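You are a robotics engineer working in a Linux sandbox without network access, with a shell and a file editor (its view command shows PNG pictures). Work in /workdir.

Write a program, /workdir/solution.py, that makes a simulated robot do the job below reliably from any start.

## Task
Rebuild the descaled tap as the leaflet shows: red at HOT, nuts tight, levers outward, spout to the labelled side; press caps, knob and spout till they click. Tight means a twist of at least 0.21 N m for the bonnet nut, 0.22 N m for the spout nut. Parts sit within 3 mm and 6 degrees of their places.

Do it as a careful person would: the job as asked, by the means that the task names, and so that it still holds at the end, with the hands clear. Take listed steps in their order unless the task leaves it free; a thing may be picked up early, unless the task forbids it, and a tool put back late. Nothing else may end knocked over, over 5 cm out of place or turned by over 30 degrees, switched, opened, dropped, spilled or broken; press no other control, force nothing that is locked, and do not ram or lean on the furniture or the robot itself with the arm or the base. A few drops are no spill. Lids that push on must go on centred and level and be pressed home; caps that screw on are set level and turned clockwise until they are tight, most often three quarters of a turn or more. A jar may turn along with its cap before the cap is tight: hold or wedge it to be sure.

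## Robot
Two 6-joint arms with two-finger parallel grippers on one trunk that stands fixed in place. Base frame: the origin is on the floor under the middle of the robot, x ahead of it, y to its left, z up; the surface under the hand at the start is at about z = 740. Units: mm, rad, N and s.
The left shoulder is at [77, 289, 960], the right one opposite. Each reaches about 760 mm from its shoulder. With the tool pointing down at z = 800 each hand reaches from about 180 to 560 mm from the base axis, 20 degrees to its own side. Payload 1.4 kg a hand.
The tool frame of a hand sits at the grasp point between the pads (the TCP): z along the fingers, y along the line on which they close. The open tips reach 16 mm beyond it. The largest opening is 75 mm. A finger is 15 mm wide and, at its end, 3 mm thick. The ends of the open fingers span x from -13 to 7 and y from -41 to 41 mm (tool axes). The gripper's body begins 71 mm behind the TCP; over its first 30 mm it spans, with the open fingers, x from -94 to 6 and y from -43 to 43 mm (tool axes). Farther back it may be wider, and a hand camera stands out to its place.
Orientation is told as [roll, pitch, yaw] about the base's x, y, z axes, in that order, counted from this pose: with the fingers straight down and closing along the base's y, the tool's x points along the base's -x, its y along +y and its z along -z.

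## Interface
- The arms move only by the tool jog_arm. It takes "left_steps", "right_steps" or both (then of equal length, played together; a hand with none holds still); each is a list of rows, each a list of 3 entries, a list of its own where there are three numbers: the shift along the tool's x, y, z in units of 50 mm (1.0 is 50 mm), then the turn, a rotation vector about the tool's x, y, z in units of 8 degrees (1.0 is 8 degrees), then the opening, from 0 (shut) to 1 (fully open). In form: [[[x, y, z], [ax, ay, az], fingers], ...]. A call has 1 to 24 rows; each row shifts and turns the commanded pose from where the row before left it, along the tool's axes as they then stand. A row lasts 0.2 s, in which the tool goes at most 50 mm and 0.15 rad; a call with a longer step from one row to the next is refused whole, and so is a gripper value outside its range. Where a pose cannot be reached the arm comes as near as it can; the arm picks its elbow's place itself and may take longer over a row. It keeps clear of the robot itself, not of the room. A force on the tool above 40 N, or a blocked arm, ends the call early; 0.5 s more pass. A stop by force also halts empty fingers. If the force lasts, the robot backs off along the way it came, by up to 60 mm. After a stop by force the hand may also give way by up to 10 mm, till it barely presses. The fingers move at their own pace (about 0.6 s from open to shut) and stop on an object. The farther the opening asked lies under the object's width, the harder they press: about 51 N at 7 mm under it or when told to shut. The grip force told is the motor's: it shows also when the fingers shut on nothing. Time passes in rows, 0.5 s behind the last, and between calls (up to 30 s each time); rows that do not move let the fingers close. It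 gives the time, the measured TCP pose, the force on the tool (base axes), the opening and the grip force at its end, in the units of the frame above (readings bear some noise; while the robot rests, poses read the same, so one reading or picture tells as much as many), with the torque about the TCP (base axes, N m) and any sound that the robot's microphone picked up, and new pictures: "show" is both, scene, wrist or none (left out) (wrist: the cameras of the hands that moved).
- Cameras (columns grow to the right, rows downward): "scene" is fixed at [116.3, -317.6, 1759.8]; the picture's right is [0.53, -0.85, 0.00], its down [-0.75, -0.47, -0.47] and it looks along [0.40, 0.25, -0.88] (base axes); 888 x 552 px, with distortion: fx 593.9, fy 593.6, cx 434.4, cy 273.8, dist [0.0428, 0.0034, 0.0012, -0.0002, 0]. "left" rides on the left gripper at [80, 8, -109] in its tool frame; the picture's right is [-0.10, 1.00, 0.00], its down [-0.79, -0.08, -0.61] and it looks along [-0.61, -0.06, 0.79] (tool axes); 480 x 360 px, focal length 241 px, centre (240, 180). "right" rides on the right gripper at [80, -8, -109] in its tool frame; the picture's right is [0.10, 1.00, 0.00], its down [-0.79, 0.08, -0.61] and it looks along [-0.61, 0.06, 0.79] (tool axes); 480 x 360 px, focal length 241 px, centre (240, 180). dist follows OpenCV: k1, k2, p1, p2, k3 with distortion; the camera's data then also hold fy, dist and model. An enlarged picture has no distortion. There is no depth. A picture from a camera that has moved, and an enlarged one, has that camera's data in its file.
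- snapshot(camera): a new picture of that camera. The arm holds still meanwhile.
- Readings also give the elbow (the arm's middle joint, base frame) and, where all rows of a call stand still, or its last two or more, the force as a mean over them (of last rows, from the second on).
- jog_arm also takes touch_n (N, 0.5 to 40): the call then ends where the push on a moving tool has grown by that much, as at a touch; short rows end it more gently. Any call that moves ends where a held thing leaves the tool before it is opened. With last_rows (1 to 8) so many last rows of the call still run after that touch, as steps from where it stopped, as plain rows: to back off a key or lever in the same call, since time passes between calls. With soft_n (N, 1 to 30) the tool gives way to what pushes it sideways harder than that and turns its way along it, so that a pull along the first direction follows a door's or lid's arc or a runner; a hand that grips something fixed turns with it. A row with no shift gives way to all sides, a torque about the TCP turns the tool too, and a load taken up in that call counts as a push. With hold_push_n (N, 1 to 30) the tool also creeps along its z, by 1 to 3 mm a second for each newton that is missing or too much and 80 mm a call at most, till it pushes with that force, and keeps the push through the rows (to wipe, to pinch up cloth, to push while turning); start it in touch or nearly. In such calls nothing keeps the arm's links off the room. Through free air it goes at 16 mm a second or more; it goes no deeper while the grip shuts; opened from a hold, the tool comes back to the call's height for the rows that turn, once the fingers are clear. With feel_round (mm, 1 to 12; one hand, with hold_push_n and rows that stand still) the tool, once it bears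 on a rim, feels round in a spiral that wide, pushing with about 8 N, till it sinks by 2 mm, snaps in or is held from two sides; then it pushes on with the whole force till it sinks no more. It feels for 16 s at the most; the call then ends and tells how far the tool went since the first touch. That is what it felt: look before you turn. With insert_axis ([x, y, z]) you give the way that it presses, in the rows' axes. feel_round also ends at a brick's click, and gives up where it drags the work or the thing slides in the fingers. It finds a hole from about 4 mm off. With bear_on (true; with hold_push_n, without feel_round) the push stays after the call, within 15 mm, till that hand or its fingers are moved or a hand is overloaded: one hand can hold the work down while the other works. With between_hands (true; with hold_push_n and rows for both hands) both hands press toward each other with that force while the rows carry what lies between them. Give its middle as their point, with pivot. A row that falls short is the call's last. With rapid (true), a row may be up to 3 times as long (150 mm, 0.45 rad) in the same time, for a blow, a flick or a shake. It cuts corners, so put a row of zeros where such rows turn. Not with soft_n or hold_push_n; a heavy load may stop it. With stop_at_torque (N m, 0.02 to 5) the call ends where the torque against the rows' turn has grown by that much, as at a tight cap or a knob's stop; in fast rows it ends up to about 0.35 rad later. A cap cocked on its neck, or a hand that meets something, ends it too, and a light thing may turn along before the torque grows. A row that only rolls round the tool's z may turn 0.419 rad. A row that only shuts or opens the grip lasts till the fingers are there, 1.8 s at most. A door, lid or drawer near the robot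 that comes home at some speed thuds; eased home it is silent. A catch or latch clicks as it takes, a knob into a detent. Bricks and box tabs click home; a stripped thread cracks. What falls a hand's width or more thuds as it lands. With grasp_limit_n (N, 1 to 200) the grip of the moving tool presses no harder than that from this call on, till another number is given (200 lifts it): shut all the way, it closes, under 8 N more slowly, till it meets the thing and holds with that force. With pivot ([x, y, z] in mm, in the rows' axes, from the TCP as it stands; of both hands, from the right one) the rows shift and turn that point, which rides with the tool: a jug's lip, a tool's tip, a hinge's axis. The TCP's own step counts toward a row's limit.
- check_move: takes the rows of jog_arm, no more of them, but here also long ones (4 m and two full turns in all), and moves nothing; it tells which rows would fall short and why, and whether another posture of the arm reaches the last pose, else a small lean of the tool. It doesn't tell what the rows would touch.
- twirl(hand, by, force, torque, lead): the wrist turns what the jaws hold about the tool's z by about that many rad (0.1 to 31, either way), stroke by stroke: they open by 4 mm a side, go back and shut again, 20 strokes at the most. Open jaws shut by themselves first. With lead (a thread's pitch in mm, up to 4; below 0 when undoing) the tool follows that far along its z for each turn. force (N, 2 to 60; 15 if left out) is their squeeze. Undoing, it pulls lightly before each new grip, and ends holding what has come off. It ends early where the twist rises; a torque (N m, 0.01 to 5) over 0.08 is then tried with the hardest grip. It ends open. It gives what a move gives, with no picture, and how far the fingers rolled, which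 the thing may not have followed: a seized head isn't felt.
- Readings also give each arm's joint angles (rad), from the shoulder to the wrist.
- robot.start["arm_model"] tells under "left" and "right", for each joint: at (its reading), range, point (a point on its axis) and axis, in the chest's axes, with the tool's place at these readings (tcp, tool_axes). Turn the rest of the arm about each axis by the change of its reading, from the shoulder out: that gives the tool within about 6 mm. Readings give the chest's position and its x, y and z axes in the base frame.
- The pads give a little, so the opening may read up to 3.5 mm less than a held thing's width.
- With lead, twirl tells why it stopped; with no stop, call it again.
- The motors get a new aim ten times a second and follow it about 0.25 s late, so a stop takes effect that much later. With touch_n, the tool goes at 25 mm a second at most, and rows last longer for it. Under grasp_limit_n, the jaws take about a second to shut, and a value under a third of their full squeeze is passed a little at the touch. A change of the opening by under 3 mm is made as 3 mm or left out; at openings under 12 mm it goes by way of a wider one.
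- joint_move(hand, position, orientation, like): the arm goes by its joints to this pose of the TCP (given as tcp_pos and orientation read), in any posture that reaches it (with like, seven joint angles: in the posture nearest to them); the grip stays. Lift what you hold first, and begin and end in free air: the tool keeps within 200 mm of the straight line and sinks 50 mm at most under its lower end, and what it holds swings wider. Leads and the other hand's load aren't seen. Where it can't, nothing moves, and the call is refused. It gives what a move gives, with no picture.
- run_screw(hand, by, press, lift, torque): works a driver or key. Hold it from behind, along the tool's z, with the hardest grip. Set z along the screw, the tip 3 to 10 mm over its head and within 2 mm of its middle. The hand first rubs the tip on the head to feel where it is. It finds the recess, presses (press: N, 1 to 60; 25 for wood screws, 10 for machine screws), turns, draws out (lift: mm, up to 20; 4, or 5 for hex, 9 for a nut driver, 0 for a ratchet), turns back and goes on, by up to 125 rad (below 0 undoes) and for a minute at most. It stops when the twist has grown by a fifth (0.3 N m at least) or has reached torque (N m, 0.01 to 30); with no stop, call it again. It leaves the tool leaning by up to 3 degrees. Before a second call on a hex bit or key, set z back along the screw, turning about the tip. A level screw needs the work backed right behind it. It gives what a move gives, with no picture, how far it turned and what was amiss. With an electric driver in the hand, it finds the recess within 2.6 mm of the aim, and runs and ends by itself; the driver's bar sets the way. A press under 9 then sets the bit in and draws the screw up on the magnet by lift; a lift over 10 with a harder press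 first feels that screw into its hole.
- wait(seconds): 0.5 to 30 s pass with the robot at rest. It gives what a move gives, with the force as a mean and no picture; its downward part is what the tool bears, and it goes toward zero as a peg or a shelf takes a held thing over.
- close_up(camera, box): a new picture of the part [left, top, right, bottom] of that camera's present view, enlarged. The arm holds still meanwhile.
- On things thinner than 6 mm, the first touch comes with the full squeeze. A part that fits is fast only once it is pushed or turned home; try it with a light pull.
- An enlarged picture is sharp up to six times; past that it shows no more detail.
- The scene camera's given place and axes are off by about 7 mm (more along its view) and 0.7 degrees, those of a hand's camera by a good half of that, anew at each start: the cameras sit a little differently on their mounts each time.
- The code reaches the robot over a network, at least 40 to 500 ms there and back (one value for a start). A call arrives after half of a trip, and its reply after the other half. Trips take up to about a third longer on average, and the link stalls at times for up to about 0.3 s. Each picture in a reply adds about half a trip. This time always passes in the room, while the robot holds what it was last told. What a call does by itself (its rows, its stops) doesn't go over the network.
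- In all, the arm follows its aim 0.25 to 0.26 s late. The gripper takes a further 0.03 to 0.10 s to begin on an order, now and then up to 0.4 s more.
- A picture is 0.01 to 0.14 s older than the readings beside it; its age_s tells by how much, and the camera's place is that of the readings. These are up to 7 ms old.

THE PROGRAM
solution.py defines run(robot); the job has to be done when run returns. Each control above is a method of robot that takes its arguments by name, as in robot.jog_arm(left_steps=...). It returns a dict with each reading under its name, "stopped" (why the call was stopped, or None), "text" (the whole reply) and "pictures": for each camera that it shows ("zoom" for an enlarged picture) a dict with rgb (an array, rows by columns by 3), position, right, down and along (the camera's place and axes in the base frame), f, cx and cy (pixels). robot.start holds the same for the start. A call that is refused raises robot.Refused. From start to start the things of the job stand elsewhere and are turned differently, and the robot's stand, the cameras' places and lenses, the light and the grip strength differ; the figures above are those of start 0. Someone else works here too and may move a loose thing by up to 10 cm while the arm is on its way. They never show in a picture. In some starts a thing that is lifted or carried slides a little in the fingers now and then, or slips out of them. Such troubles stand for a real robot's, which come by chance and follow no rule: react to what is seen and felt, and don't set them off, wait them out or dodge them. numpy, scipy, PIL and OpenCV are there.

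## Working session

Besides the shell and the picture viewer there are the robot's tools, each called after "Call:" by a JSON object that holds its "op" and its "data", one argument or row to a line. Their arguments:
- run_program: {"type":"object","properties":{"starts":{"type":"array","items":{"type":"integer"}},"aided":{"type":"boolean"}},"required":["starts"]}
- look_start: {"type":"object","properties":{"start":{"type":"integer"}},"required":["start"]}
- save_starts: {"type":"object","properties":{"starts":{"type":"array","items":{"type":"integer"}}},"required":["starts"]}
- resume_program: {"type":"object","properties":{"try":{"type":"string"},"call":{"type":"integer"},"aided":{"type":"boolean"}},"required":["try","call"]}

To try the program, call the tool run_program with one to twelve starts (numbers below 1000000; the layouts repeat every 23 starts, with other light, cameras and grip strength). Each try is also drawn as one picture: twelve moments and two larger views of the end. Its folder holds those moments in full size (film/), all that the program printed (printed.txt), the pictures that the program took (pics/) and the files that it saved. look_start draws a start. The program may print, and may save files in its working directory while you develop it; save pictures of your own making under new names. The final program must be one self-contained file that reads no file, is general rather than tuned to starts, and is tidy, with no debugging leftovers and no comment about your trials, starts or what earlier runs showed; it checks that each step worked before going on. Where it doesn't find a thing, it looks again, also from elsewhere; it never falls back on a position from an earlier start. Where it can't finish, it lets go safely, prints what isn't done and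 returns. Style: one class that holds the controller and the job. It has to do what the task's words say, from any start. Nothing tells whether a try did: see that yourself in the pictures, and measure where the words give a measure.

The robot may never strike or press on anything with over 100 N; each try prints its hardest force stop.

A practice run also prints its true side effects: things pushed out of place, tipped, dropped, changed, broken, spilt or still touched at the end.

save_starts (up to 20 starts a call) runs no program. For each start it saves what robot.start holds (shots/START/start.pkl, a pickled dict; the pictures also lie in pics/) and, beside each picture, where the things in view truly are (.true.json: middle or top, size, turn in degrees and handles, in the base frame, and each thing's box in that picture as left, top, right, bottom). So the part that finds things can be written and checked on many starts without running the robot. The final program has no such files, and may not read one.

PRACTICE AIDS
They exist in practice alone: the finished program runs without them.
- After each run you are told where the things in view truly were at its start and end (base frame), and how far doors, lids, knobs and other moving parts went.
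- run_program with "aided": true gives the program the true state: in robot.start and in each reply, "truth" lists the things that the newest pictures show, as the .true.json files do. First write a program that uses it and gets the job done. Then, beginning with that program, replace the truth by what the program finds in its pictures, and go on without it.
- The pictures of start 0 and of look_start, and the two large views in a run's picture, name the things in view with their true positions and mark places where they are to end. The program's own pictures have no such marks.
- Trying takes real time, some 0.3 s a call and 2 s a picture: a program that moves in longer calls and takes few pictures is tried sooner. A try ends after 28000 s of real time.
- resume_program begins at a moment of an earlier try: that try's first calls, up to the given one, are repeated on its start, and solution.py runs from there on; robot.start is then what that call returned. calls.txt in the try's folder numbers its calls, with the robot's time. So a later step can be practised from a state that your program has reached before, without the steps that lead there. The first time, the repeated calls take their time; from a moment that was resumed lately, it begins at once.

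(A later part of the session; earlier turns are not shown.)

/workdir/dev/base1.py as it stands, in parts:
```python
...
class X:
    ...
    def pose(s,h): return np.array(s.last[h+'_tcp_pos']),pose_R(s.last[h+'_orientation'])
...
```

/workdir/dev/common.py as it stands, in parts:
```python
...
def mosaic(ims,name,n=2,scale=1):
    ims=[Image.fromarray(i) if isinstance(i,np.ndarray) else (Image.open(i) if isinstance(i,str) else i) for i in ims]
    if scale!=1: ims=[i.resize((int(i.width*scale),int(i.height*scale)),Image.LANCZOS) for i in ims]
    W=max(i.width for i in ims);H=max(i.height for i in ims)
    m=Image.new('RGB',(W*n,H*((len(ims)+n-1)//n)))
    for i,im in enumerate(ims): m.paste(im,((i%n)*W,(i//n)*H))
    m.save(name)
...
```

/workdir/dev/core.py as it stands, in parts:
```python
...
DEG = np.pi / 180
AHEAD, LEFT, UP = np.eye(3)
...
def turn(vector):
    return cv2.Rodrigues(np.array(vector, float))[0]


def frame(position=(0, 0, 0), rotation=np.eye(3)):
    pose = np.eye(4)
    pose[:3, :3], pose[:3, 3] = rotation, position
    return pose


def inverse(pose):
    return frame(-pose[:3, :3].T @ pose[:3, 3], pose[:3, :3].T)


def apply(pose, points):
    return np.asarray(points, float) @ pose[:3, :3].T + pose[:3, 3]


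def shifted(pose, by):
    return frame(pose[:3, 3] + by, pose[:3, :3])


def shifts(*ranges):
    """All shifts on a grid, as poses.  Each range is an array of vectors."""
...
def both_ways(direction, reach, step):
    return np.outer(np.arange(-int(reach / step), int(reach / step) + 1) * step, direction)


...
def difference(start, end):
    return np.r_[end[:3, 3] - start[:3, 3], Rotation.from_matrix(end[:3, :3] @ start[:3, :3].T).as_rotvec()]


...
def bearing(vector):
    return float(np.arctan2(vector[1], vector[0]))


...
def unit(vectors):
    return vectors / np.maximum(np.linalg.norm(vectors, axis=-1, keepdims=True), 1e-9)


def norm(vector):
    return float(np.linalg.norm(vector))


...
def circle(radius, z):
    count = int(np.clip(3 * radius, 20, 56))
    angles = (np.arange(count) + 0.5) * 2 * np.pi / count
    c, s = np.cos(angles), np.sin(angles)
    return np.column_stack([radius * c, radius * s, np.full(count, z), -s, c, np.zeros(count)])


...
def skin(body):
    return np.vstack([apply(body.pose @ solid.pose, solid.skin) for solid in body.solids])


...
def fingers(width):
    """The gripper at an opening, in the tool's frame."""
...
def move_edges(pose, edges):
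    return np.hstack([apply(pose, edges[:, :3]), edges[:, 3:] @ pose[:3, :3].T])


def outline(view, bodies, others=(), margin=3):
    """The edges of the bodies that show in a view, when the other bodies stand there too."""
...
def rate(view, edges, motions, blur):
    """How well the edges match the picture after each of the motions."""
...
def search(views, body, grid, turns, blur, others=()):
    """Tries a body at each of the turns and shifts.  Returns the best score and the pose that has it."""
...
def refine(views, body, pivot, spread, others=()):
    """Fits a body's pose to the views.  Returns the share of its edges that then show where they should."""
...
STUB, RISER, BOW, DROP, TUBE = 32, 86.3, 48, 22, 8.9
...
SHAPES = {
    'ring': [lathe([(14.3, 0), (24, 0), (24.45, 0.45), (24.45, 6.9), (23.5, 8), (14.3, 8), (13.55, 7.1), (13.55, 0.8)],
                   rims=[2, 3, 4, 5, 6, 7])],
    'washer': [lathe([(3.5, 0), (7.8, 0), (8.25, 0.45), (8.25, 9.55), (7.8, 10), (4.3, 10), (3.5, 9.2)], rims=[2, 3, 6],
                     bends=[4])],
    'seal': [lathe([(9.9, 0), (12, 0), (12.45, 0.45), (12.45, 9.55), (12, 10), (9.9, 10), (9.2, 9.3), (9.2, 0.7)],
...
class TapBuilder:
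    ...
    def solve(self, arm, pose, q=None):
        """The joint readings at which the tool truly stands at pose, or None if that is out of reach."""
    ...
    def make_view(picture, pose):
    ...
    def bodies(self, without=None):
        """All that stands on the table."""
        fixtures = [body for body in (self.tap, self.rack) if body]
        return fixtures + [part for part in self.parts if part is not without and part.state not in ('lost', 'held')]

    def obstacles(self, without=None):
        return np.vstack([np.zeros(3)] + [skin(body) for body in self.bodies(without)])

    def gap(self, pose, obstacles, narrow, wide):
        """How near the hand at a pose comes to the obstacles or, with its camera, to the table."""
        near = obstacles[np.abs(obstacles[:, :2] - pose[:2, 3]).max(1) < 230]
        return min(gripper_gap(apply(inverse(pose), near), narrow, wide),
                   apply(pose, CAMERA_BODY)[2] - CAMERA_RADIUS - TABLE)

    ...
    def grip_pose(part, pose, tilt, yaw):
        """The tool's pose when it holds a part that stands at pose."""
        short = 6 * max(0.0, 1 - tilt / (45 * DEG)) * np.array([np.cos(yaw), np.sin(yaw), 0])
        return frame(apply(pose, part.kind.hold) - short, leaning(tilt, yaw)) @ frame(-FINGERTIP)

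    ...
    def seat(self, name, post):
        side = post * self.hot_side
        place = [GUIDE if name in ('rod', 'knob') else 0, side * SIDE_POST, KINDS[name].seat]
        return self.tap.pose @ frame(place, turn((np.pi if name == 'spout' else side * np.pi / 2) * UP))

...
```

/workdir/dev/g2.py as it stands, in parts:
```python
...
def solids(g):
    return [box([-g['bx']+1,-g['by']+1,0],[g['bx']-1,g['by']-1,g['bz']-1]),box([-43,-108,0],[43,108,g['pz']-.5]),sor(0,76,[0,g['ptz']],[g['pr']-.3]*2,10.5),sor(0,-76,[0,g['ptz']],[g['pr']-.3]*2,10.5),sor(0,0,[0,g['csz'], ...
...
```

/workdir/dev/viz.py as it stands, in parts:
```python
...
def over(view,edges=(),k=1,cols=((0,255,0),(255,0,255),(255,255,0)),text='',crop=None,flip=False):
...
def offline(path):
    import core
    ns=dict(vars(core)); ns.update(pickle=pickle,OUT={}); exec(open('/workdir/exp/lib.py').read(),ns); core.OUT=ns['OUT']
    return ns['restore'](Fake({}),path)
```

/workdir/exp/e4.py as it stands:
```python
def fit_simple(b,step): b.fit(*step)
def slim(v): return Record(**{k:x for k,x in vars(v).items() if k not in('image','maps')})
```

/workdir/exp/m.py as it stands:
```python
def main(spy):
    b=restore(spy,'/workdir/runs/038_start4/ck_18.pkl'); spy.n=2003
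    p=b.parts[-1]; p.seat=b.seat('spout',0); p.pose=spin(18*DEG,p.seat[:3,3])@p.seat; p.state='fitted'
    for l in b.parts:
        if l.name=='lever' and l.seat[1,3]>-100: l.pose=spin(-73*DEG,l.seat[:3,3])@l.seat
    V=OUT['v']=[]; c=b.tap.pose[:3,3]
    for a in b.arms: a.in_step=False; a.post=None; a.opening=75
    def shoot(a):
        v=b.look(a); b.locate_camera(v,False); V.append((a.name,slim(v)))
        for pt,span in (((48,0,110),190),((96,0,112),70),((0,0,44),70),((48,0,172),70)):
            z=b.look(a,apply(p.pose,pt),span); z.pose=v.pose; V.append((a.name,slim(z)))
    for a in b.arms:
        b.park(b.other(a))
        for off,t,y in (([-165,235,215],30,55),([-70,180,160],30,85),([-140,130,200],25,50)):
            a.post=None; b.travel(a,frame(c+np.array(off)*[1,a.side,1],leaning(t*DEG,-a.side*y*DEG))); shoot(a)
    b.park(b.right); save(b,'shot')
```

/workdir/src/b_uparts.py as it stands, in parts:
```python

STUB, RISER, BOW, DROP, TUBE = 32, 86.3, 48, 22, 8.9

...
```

View /workdir/m1.png

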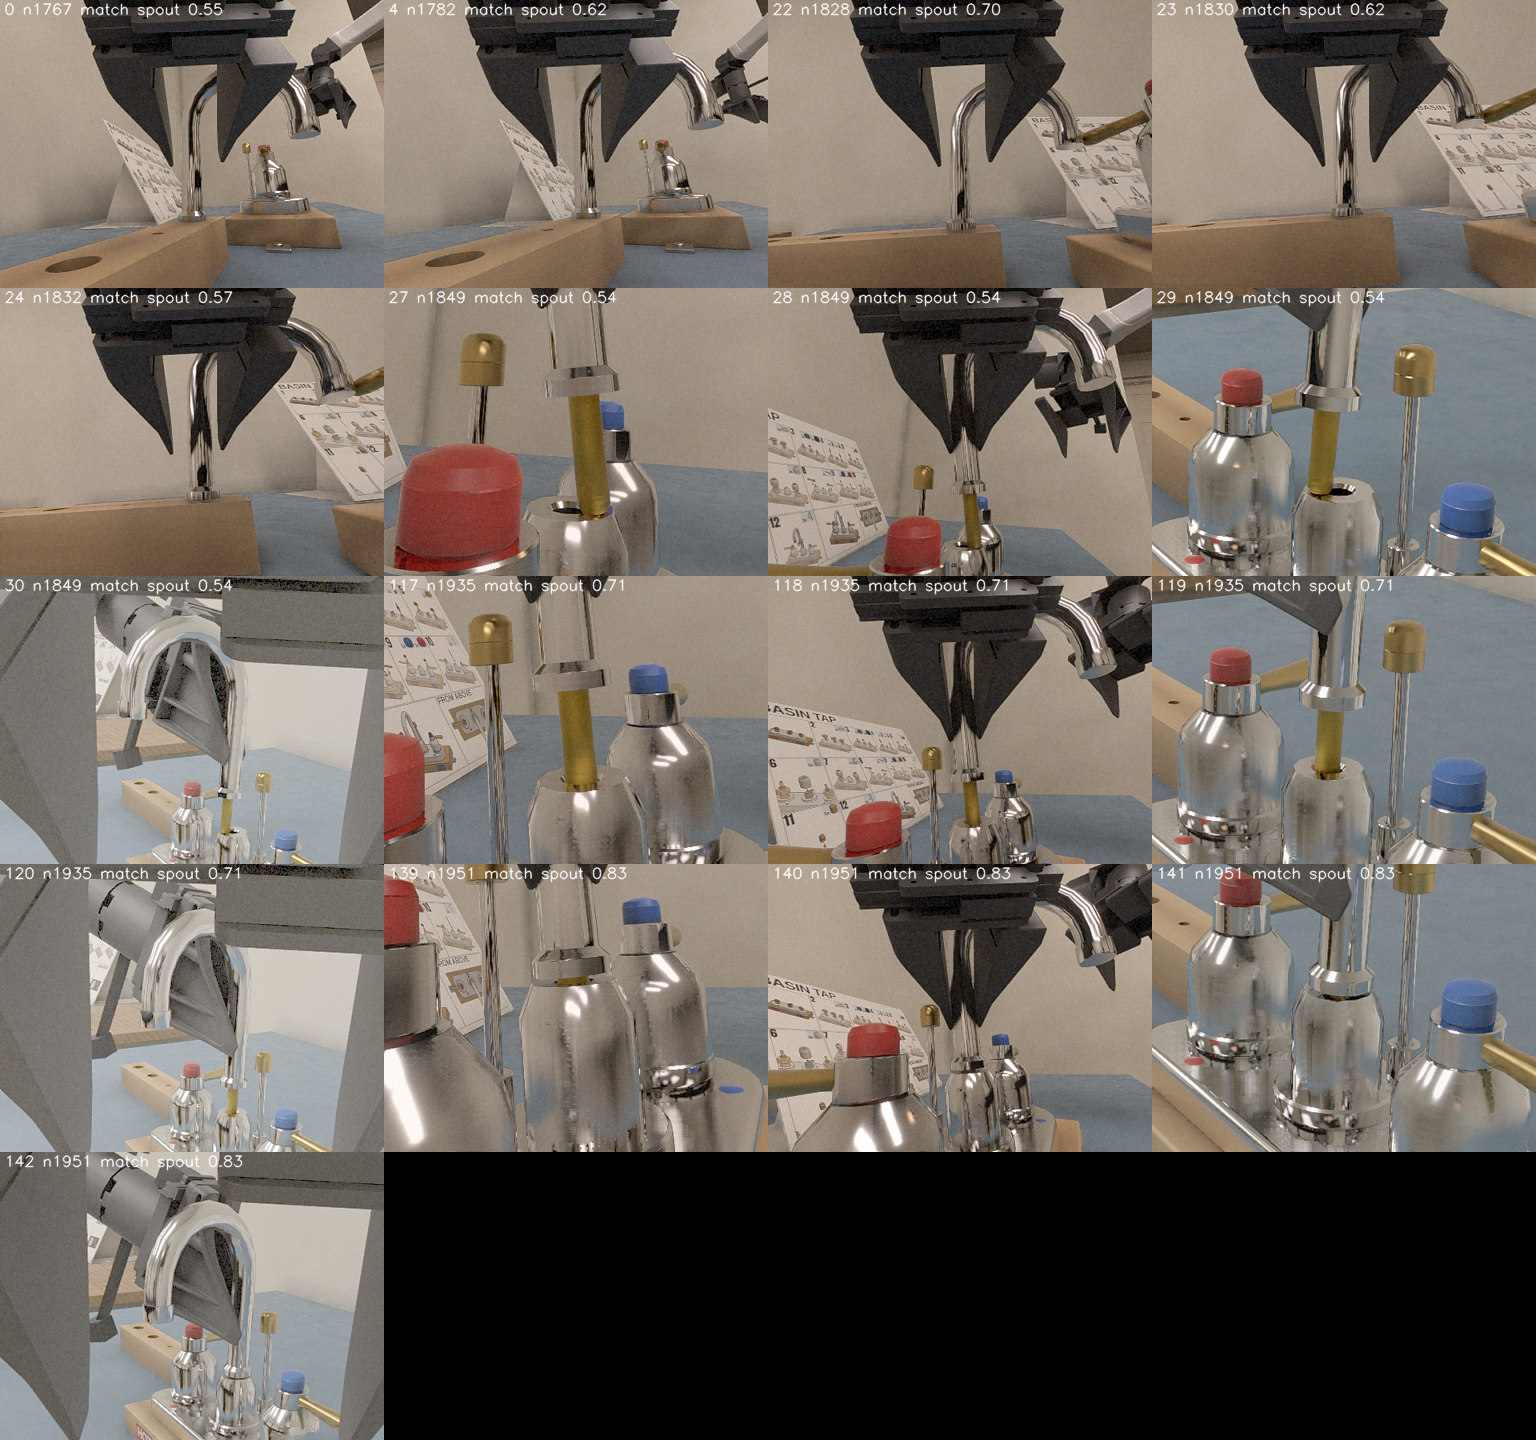

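```bash
cd /workdir && cat > dev/sf4.py <<'E'
from viz import *
import core
L=pickle.load(open('runs/039_start4/log.pkl','rb')); N=L['out']['notes']
b=offline('runs/038_start4/ck_18.pkl')
def full(v):
    w=TapBuilder.make_view(dict(rgb=v.rgb,f=v.f,cx=v.centre[0]+.5,cy=v.centre[1]+.5),v.pose.copy()); w.grain=v.grain; return w
sp=b.parts[-1]; print(b.tap.pose[:3,3], sp.pose[:3,3], bearing(sp.pose[:3,0])/DEG)
ims=[]
for k in (27,37,47,57,67,77,87,97,107,117,127,133,139,145,151,157,167):
    vs=[full(N[k+i]['view']) for i in range(4)]
    occ=[Record(pose=vs[i].pose@inverse(a.mount),solids=fingers(N[k]['arms'][j][1])) for j,(i,a) in enumerate(((0,b.left),(2,b.right)))]+b.bodies(sp)
    p0=N[k]['poses'][0][1]@frame([0,0,36-STUB]); body=Record(pose=frame(p0[:3,3],turn([0,0,np.pi])),solids=SHAPES['spout'])
    t=time.time()
    body.pose=search(vs,body,shifts(*(both_ways(a,6,1.) for a in np.eye(3))),both_ways(UP,24*DEG,3*DEG),2,occ)[1]
    s=refine(vs,body,np.array([0,0,40.]),[3,3,3,.04,.04,.1],occ)
    out=[]
    if k<110:
      for S in np.arange(29,39,.5):
        e=move_edges(body.pose,np.vstack([circle(4.2,STUB-S+.3)])); t_=0
        for v in (vs[0],vs[2]):
            ee=e[(e[:,:3]-body.pose[:3,3])[:,:2]@(v.pose[:2,3]-body.pose[:2,3])>0]; t_+=rate(v,ee,np.eye(4)[None],1)[0]
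        out.append((t_,S))
    print(k,round(s,2),difference(b.seat('spout',0),body.pose)*[1,1,1,57,57,57],max(out or [0]),round(time.time()-t,1))
    if k in (27,67,107,151): ims+=[over(v,[outline(v,[body],occ)],k=.8,flip=True) for v in vs]
mosaic(ims,'m1.png',4)
E
python3 dev/sf4.py
```

```text
[ 516.83 -105.28  740.  ] [573.42 110.87 752.13] -179.4855624545515
27 0.47 [ -5.81   1.77  40.67   0.2    0.18 -18.74] (np.float64(0.33428565133596944), np.float64(38.0)) 2.3
37 0.56 [ 6.03  8.14 33.51  0.14  0.33 17.48] (np.float64(0.37389349459494814), np.float64(30.5)) 1.8
47 0.58 [ 0.47 -0.47 26.6   0.88  0.59 13.57] (np.float64(0.8992000427897983), np.float64(29.5)) 1.7
57 0.51 [-0.01 -0.72 36.07  0.69  0.36 13.7 ] (np.float64(0.7017548525547261), np.float64(37.5)) 1.6
67 0.59 [-0.75 -4.58 38.19  0.46  0.72  4.47] (np.float64(1.1420004394393228), np.float64(38.5)) 1.9
77 0.57 [ 0.15 -0.43 33.03  1.21  0.27 13.26] (np.float64(1.0857335128794097), np.float64(36.0)) 1.7
87 0.58 [ 0.06 -0.76 33.47 -0.23  0.56  7.48] (np.float64(1.2123286717958852), np.float64(37.0)) 1.7
97 0.62 [ 0.22 -0.07 32.73  0.87 -0.01 12.86] (np.float64(0.9600442343939002), np.float64(36.0)) 1.7
107 0.6 [ -1.53  -4.41  42.9    0.02   0.84 -23.45] (np.float64(1.0206404101998017), np.float64(38.5)) 1.6
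117 0.64 [-0.15 -0.29 31.55  1.33  0.3   9.53] 0 1.6
127 0.6 [ 0.29 -0.31 21.86  0.47  0.44  2.07] 0 1.6
133 0.5 [-5.79 -5.22  8.11  1.23  0.52 22.49] 0 1.5
139 0.5 [-4.2  -4.03  7.04  0.98  0.33 22.63] 0 1.4
145 0.5 [-3.91 -3.9   6.9   0.95  0.13 22.84] 0 1.4
151 0.59 [ 1.23  0.55  6.36  1.71  0.2  19.47] 0 1.6
157 0.7 [ 0.24  0.35 -0.14  0.35 -0.16 18.15] 0 1.5
167 0.56 [-4.91 -7.07  6.04  1.02 -0.69 20.3 ] 0 1.5
```

View /workdir/m1.png

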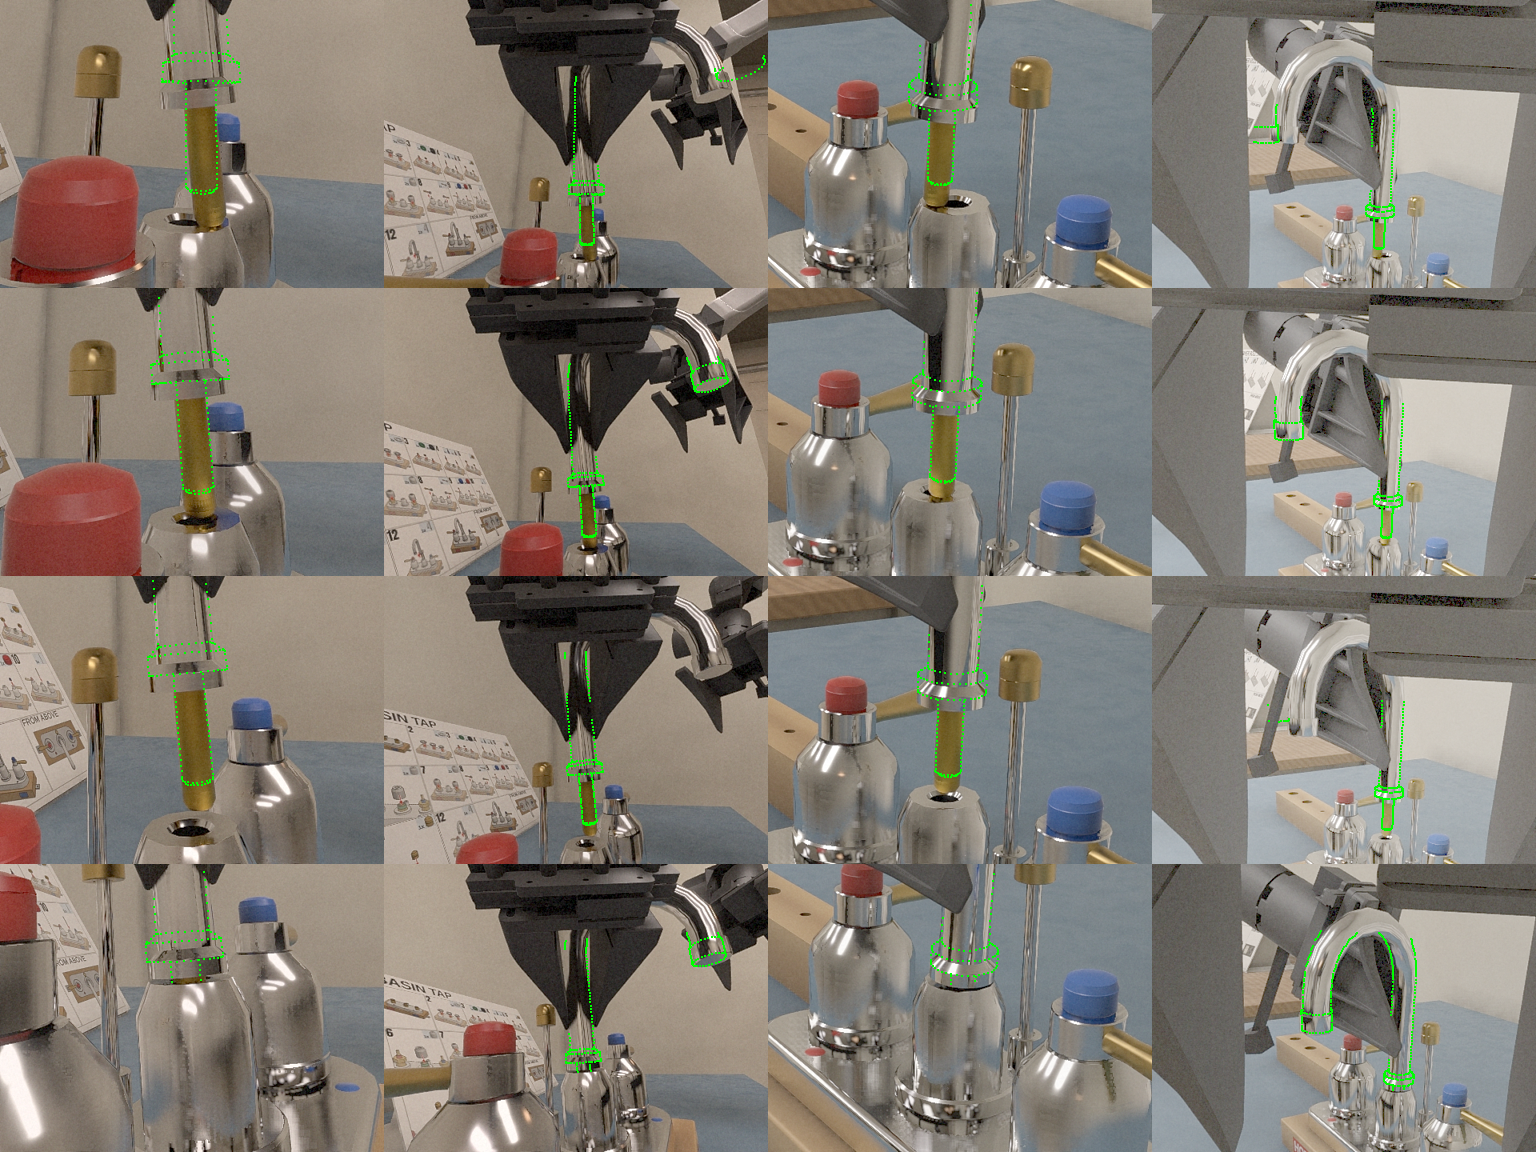

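```bash
cd /workdir && sed -i 's/frame(\[0,0,36-STUB\])/frame([0,0,24-STUB])/; s/both_ways(a,6,1.)/both_ways(a,9,1.)/' dev/sf4.py && python3 dev/sf4.py
```

```text
[ 516.83 -105.28  740.  ] [573.42 110.87 752.13] -179.4855624545515
27 0.53 [-6.57  1.66 31.9   2.17  0.14 -8.68] (np.float64(1.1445742204075007), np.float64(34.0)) 4.7
37 0.64 [  5.74   8.57  23.79   0.24   1.24 -23.89] (np.float64(0.7229144197407003), np.float64(32.5)) 4.5
47 0.59 [ 0.43 -0.6  26.57  0.73  0.6  13.56] (np.float64(0.895913926282462), np.float64(29.5)) 4.7
57 0.55 [  0.    -0.56  29.99   0.48   0.25 -18.43] (np.float64(0.9910076392704917), np.float64(33.0)) 4.7
67 0.72 [ -1.    -5.09  33.08  -2.27   1.48 -20.09] (np.float64(1.0875481208753226), np.float64(35.5)) 5.1
77 0.61 [ 0.43 -0.32 26.65  0.33  0.03 13.87] (np.float64(1.023731791148858), np.float64(29.5)) 4.3
87 0.64 [-0.07 -0.83 27.72 -0.36  0.85 10.72] (np.float64(1.1091493964518784), np.float64(31.5)) 3.9
97 0.74 [-0.16 -0.11 27.34  0.51  1.19 10.56] (np.float64(1.000874727158878), np.float64(30.5)) 4.0
107 0.74 [ -1.67  -4.53  37.37  -0.34   0.94 -15.17] (np.float64(1.1283623838131478), np.float64(33.0)) 4.2
117 0.79 [ -0.29  -0.18  25.93   1.21   0.88 -20.96] 0 3.3
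127 0.77 [ -0.04  -0.13  16.12   0.78   1.42 -20.69] 0 3.4
133 0.75 [-0.34 -0.07  2.45  1.72  1.02 18.84] 0 3.3
139 0.75 [  0.97   0.24   1.33   0.96   0.65 -15.93] 0 3.4
145 0.73 [  0.84   0.05   1.02   0.62   0.83 -16.18] 0 3.3
151 0.69 [  1.     0.02   0.55   0.72   0.68 -17.73] 0 3.1
157 0.69 [ 0.01 -0.11 -2.02 -0.15  0.18 17.82] 0 3.2
167 0.78 [-0.16 -0.7  -0.    0.2  -0.32 18.75] 0 3.4
```

View /workdir/m1.png

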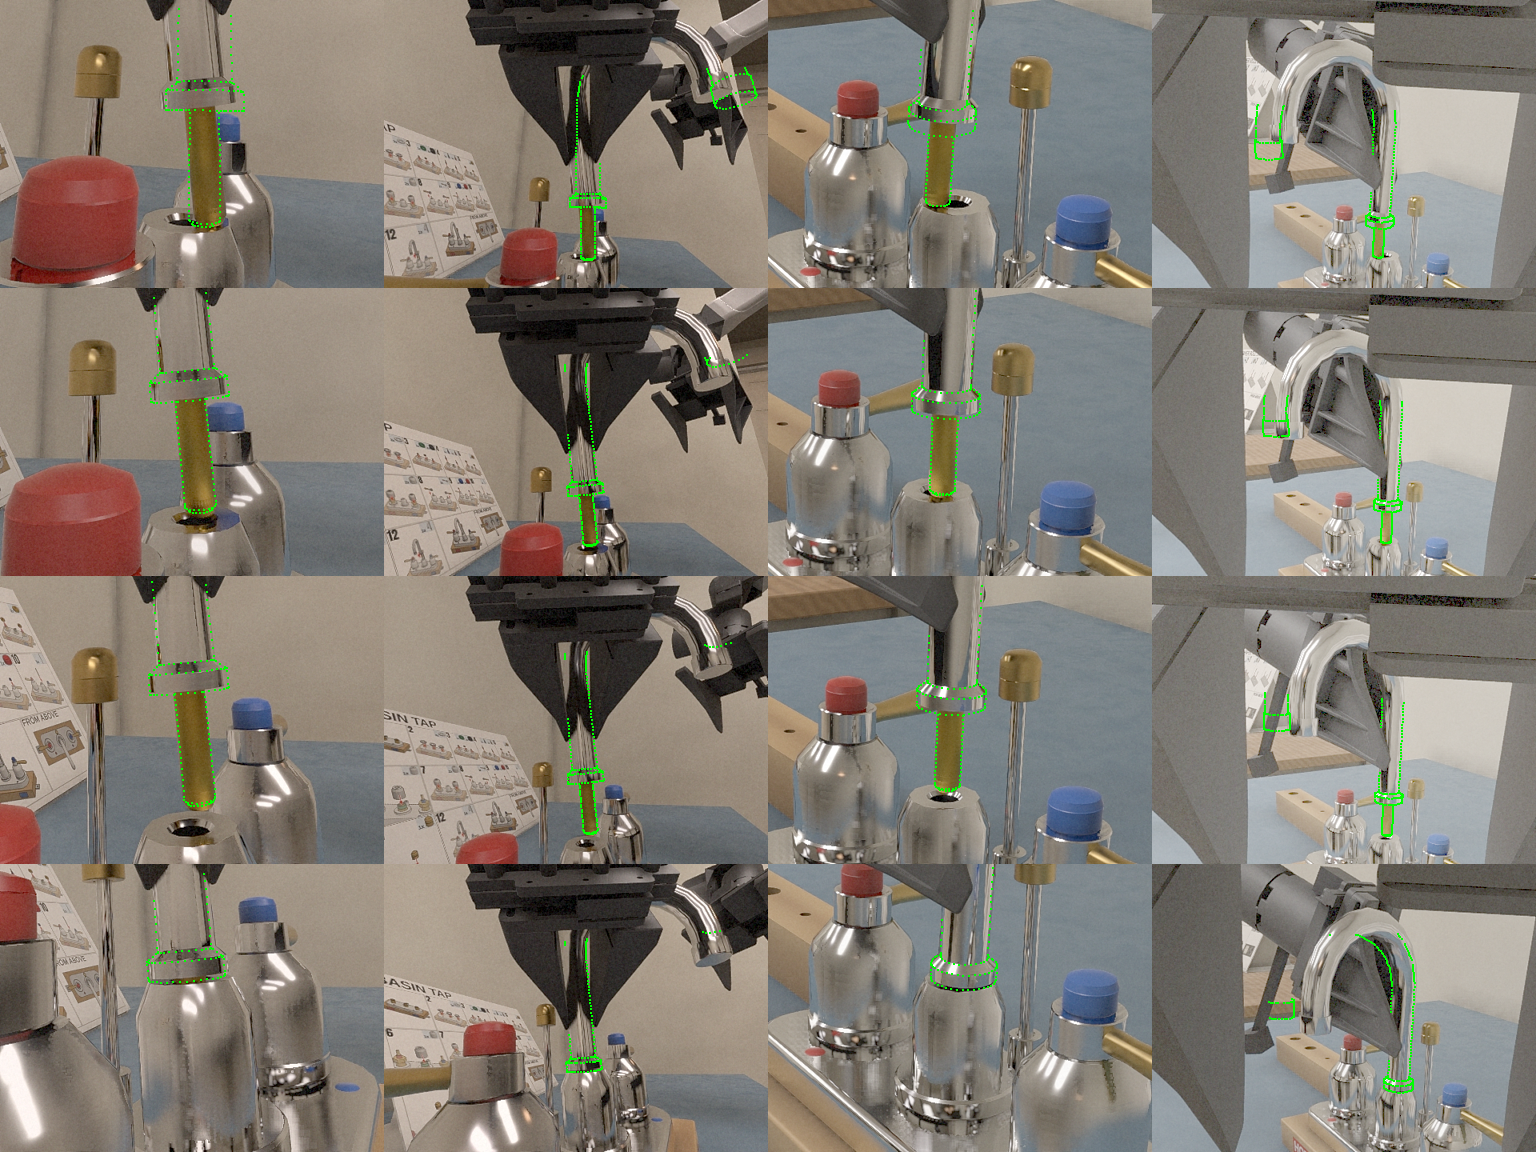

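```bash
cd /workdir && sed -i 's/STUB, RISER, BOW, DROP, TUBE = 32,/STUB, RISER, BOW, DROP, TUBE = 32.5,/' src/b_uparts.py && dev/mk.sh exp/lib.py exp/e4.py exp/m.py && cat > dev/t1.py <<'E'
from viz import *
b=offline('runs/038_start4/ck_18.pkl'); sp=b.parts[-1]; seat=b.seat('spout',0); k=sp.kind
rack=frame(b.tap.pose[:3,3]+[65,210,38-STUB],turn([0,0,np.pi]))
obs=b.obstacles(sp)
def ob(pose):
    p=apply(pose,k.hold); a=np.linalg.norm(obs[:,:2]-p[:2],axis=1); return obs[(a>27)|((a>14)&(obs[:,2]>p[2]))]
for hold in (20,29,40,55):
  k.hold=(STUB+hold)*UP
  print('hold',hold,' yaw:',list(range(-90,-29,10)))
  for tilt in (50,56,62,68,74,80):
    row=[]
    for yaw in range(-90,-29,10):
        g=b.grip_pose(sp,seat,tilt*DEG,yaw*DEG); r=b.grip_pose(sp,rack,tilt*DEG,yaw*DEG)
        bow=b.gap(g,skin(Record(pose=seat,solids=sp.solids[1:])),18,30)
        t=min(b.gap(shifted(g,h*UP),ob(seat),18,28) for h in (0,15,30,45)); q=b.gap(r,ob(rack),18,30)
        ok=all(b.solve(b.left,shifted(x,h*UP)) is not None for x in (g,r) for h in (0,55))
        row.append('%3.0f/%3.0f/%3.0f%s'%(bow,t,q,' ' if ok else 'X'))
    print('  ',tilt,' | '.join(row))
E
python3 dev/t1.py
```

```text
hold 20  yaw: [-90, -80, -70, -60, -50, -40, -30]
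   50  -5/  4/ 16X |  -9/  6/ 16  | -11/  6/ 22  | -15/  7/ 27  | -20/  8/ 26  | -20/ 11/ 25  | -20/ 14/ 25 
   56   2/ -7/  0  |   1/  1/ -0  |  -5/  7/  8  | -10/  8/ 27  | -16/ 10/ 26  | -20/ 13/ 25  | -20/ 16/ 25 
   62   7/-14/-16  |   8/ -4/-16  |   3/  8/ -2  |  -4/  9/ 20  | -11/ 11/ 20  | -16/ 15/ 20  | -20/ 18/ 20 
   68  13/-16/-25  |  13/ -5/-27  |  13/  9/ -7  |   3/ 10/  4  |  -4/ 13/  4  | -12/ 17/  4  | -20/ 20/  4 
   74  18/-20/-12  |  19/ -7/-13  |  19/  9/-12  |  12/ 10/-12  |   2/ 13/-12  |  -6/ 18/-12  | -16/ 21/-12 
   80  24/-24/-28  |  25/-10/-28  |  25/  4/-28  |  22/  4/-28  |   9/  8/-28  |  -2/ 18/-28  | -12/ 21/-28 
hold 29  yaw: [-90, -80, -70, -60, -50, -40, -30]
   50  -6/  7/ 25X | -10/  7/ 25  | -12/  7/ 30  | -14/  7/ 34  | -16/  8/ 34  | -20/ 11/ 33  | -20/ 14/ 33 
   56   0/ -1/  9X |  -1/  7/  9  |  -7/  7/ 16  | -10/  8/ 32  | -12/ 10/ 34  | -18/ 13/ 33  | -20/ 16/ 33 
   62   5/-11/ -7  |   5/ -2/ -7  |   3/  8/  3  |  -4/  9/ 23  |  -8/ 11/ 29  | -15/ 15/ 29  | -20/ 18/ 29 
   68  10/-17/-22  |  10/ -5/-23  |   9/  9/ -6  |   5/ 10/ 13  |  -3/ 13/ 13  | -11/ 17/ 13  | -18/ 20/ 13 
   74  14/-20/-20  |  15/ -7/-21  |  15/  9/ -7  |  14/ 11/ -3  |   3/ 14/ -3  |  -6/ 18/ -3  | -14/ 21/ -3 
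   80  19/-23/-19  |  20/-10/-19  |  20/ 10/-19  |  19/ 12/-19  |  11/ 15/-19  |  -2/ 18/-19  | -11/ 21/-19 
hold 40  yaw: [-90, -80, -70, -60, -50, -40, -30]
   50  -8/  8/ 36X | -11/  8/ 36  | -14/  7/ 40  | -14/  8/ 44  | -14/  9/ 44  | -18/ 12/ 44  | -20/ 16/ 44 
   56  -1/  8/ 20X |  -3/  8/ 20  |  -8/  8/ 25  | -13/  9/ 40  | -13/ 11/ 44  | -15/ 14/ 44  | -20/ 17/ 44 
   62   2/ -5/  4  |   2/  4/  3  |   0/  8/ 11  |  -5/  9/ 29  | -12/ 12/ 40  | -13/ 15/ 40  | -18/ 19/ 40 
   68   6/-14/-12  |   6/ -4/-13  |   5/  9/ -1  |   2/ 10/ 20  |  -4/ 13/ 24  | -10/ 17/ 24  | -16/ 20/ 24 
   74  10/-18/-26  |  10/ -7/-27  |   9/  9/ -8  |   9/ 11/  8  |   2/ 14/  8  |  -7/ 18/  8  | -14/ 21/  8 
   80  13/-22/-16  |  14/ -9/-16  |  13/ 10/ -8  |  13/ 12/ -8  |  11/ 15/ -8  |  -1/ 18/ -8  | -10/ 21/ -8 
hold 55  yaw: [-90, -80, -70, -60, -50, -40, -30]
   50  -9/ 12/ 51X | -11/ 12/ 51  | -13/ 14/ 54  | -14/ 15/ 59  | -15/ 17/ 59  | -14/ 20/ 59  | -19/ 23/ 58 
   56  -4/ 12/ 35X |  -6/ 13/ 35  | -10/ 14/ 39  | -13/ 15/ 51  | -15/ 17/ 59  | -15/ 20/ 59  | -18/ 23/ 58 
   62  -0/  7/ 19X |  -0/ 13/ 18  |  -3/ 14/ 24  |  -8/ 15/ 39  | -12/ 17/ 55  | -14/ 20/ 55  | -16/ 23/ 55 
   68   1/ -7/  2  |   1/  2/  2  |   1/ 14/ 10  |  -1/ 15/ 27  |  -7/ 17/ 39  | -14/ 20/ 39  | -14/ 23/ 39 
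   74   3/-17/-13  |   3/ -7/-13  |   3/ 14/ -3  |   3/ 15/ 18  |  -2/ 17/ 23  |  -9/ 20/ 23  | -13/ 23/ 23 
   80   6/-22/-25  |   5/ -9/-26  |   5/ 14/-10  |   5/ 15/  7  |   5/ 17/  7  |  -3/ 20/  7  | -14/ 22/  7 
```

```bash
cd /workdir && cat > dev/t1.py <<'E'
from viz import *
b=offline('runs/038_start4/ck_18.pkl'); sp=b.parts[-1]; seat=b.seat('spout',0); k=sp.kind
rack=frame(b.tap.pose[:3,3]+[65,210,38-STUB],turn([0,0,np.pi]))
obs=b.obstacles(sp)
for name,pose in (('rack',rack),('seat',seat)):
  g=b.grip_pose(sp,pose,68*DEG,-65*DEG); S=skin(Record(pose=pose,solids=sp.solids))
  for out in (-g[:3,2],unit(-g[:3,2]*[1,1,0])):
    for d in (0,10,20,35,50,65,80):
        p=shifted(g,d*out)
        print(name,d,'spout',np.array([b.gap(shifted(p,h*UP),S,34,34) for h in range(0,200,20)]).round(),'rest',np.array([b.gap(shifted(p,h*UP),obs,34,34) for h in (0,20,40)]).round(),[b.solve(b.left,shifted(p,h*UP)) is not None for h in (0,100,200)])
E
python3 dev/t1.py
```

```text
rack 0 spout [ 8.  2. -3. -4. -3. -2. 14. 32. 51. 70.] rest [ 6. 14. 29.] [True, True, True]
rack 10 spout [ 9.  9.  3. -2. -2. -0. 15. 34. 53. 73.] rest [11. 20. 34.] [True, True, True]
rack 20 spout [14. 14. 11.  3. -0.  3. 18. 37. 57. 77.] rest [15. 25. 39.] [True, True, True]
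rack 35 spout [26. 28. 21. 13. 11. 15. 28. 45. 64. 83.] rest [23. 33. 47.] [True, True, True]
rack 50 spout [32. 39. 31. 26. 26. 30. 40. 55. 73. 91.] rest [31. 42. 56.] [True, True, True]
rack 65 spout [ 37.  49.  44.  41.  41.  44.  52.  67.  83. 101.] rest [37. 50. 64.] [True, True, True]
rack 80 spout [ 43.  61.  58.  56.  57.  60.  65.  79.  95. 111.] rest [43. 58. 72.] [True, True, True]
rack 0 spout [ 8.  2. -3. -4. -3. -2. 14. 32. 51. 70.] rest [ 6. 14. 29.] [True, True, True]
rack 10 spout [ 9.  9.  5. -2. -2. -0. 12. 30. 49. 69.] rest [10. 18. 31.] [True, True, True]
rack 20 spout [13. 16. 15.  7. -1.  2. 12. 30. 50. 69.] rest [13. 21. 34.] [True, True, True]
rack 35 spout [13. 32. 28. 20. 14. 14. 20. 35. 52. 71.] rest [13. 27. 39.] [True, True, True]
rack 50 spout [13. 33. 42. 35. 30. 30. 34. 43. 58. 75.] rest [13. 33. 43.] [True, True, True]
rack 65 spout [13. 33. 53. 50. 47. 46. 48. 53. 66. 82.] rest [13. 33. 48.] [True, True, True]
rack 80 spout [13. 33. 53. 65. 63. 63. 64. 68. 76. 90.] rest [13. 33. 53.] [True, True, True]
seat 0 spout [ 8.  2. -3. -4. -3. -2. 14. 32. 51. 70.] rest [ 7.  9. 21.] [True, True, True]
seat 10 spout [ 9.  9.  4. -2. -2. -0. 15. 34. 53. 73.] rest [16. 18. 29.] [True, True, True]
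seat 20 spout [14. 14. 11.  3. -0.  3. 19. 37. 57. 77.] rest [26. 29. 38.] [True, True, True]
seat 35 spout [29. 29. 21. 13. 11. 15. 28. 45. 64. 83.] rest [27. 45. 51.] [True, True, True]
seat 50 spout [45. 39. 32. 27. 26. 30. 40. 56. 73. 91.] rest [27. 46. 64.] [True, True, True]
seat 65 spout [ 57.  50.  44.  42.  42.  45.  52.  67.  83. 101.] rest [29. 48. 67.] [True, True, True]
seat 80 spout [ 67.  62.  58.  57.  57.  60.  66.  79.  95. 112.] rest [33. 53. 72.] [True, True, True]
seat 0 spout [ 8.  2. -3. -4. -3. -2. 14. 32. 51. 70.] rest [ 7.  9. 21.] [True, True, True]
seat 10 spout [ 9.  9.  6. -2. -2. -0. 12. 30. 49. 69.] rest [17. 18. 27.] [True, True, True]
seat 20 spout [16. 16. 15.  7. -0.  2. 12. 30. 50. 69.] rest [19. 29. 34.] [True, True, True]
seat 35 spout [32. 32. 28. 21. 14. 14. 20. 35. 52. 71.] rest [14. 32. 50.] [True, True, True]
seat 50 spout [48. 49. 42. 35. 31. 30. 34. 43. 58. 75.] rest [ 9. 27. 46.] [True, True, True]
seat 65 spout [64. 62. 55. 50. 47. 47. 49. 53. 66. 82.] rest [ 6. 24. 43.] [True, True, True]
seat 80 spout [72. 71. 70. 66. 64. 63. 65. 68. 76. 90.] rest [ 9. 25. 44.] [True, True, True]
```

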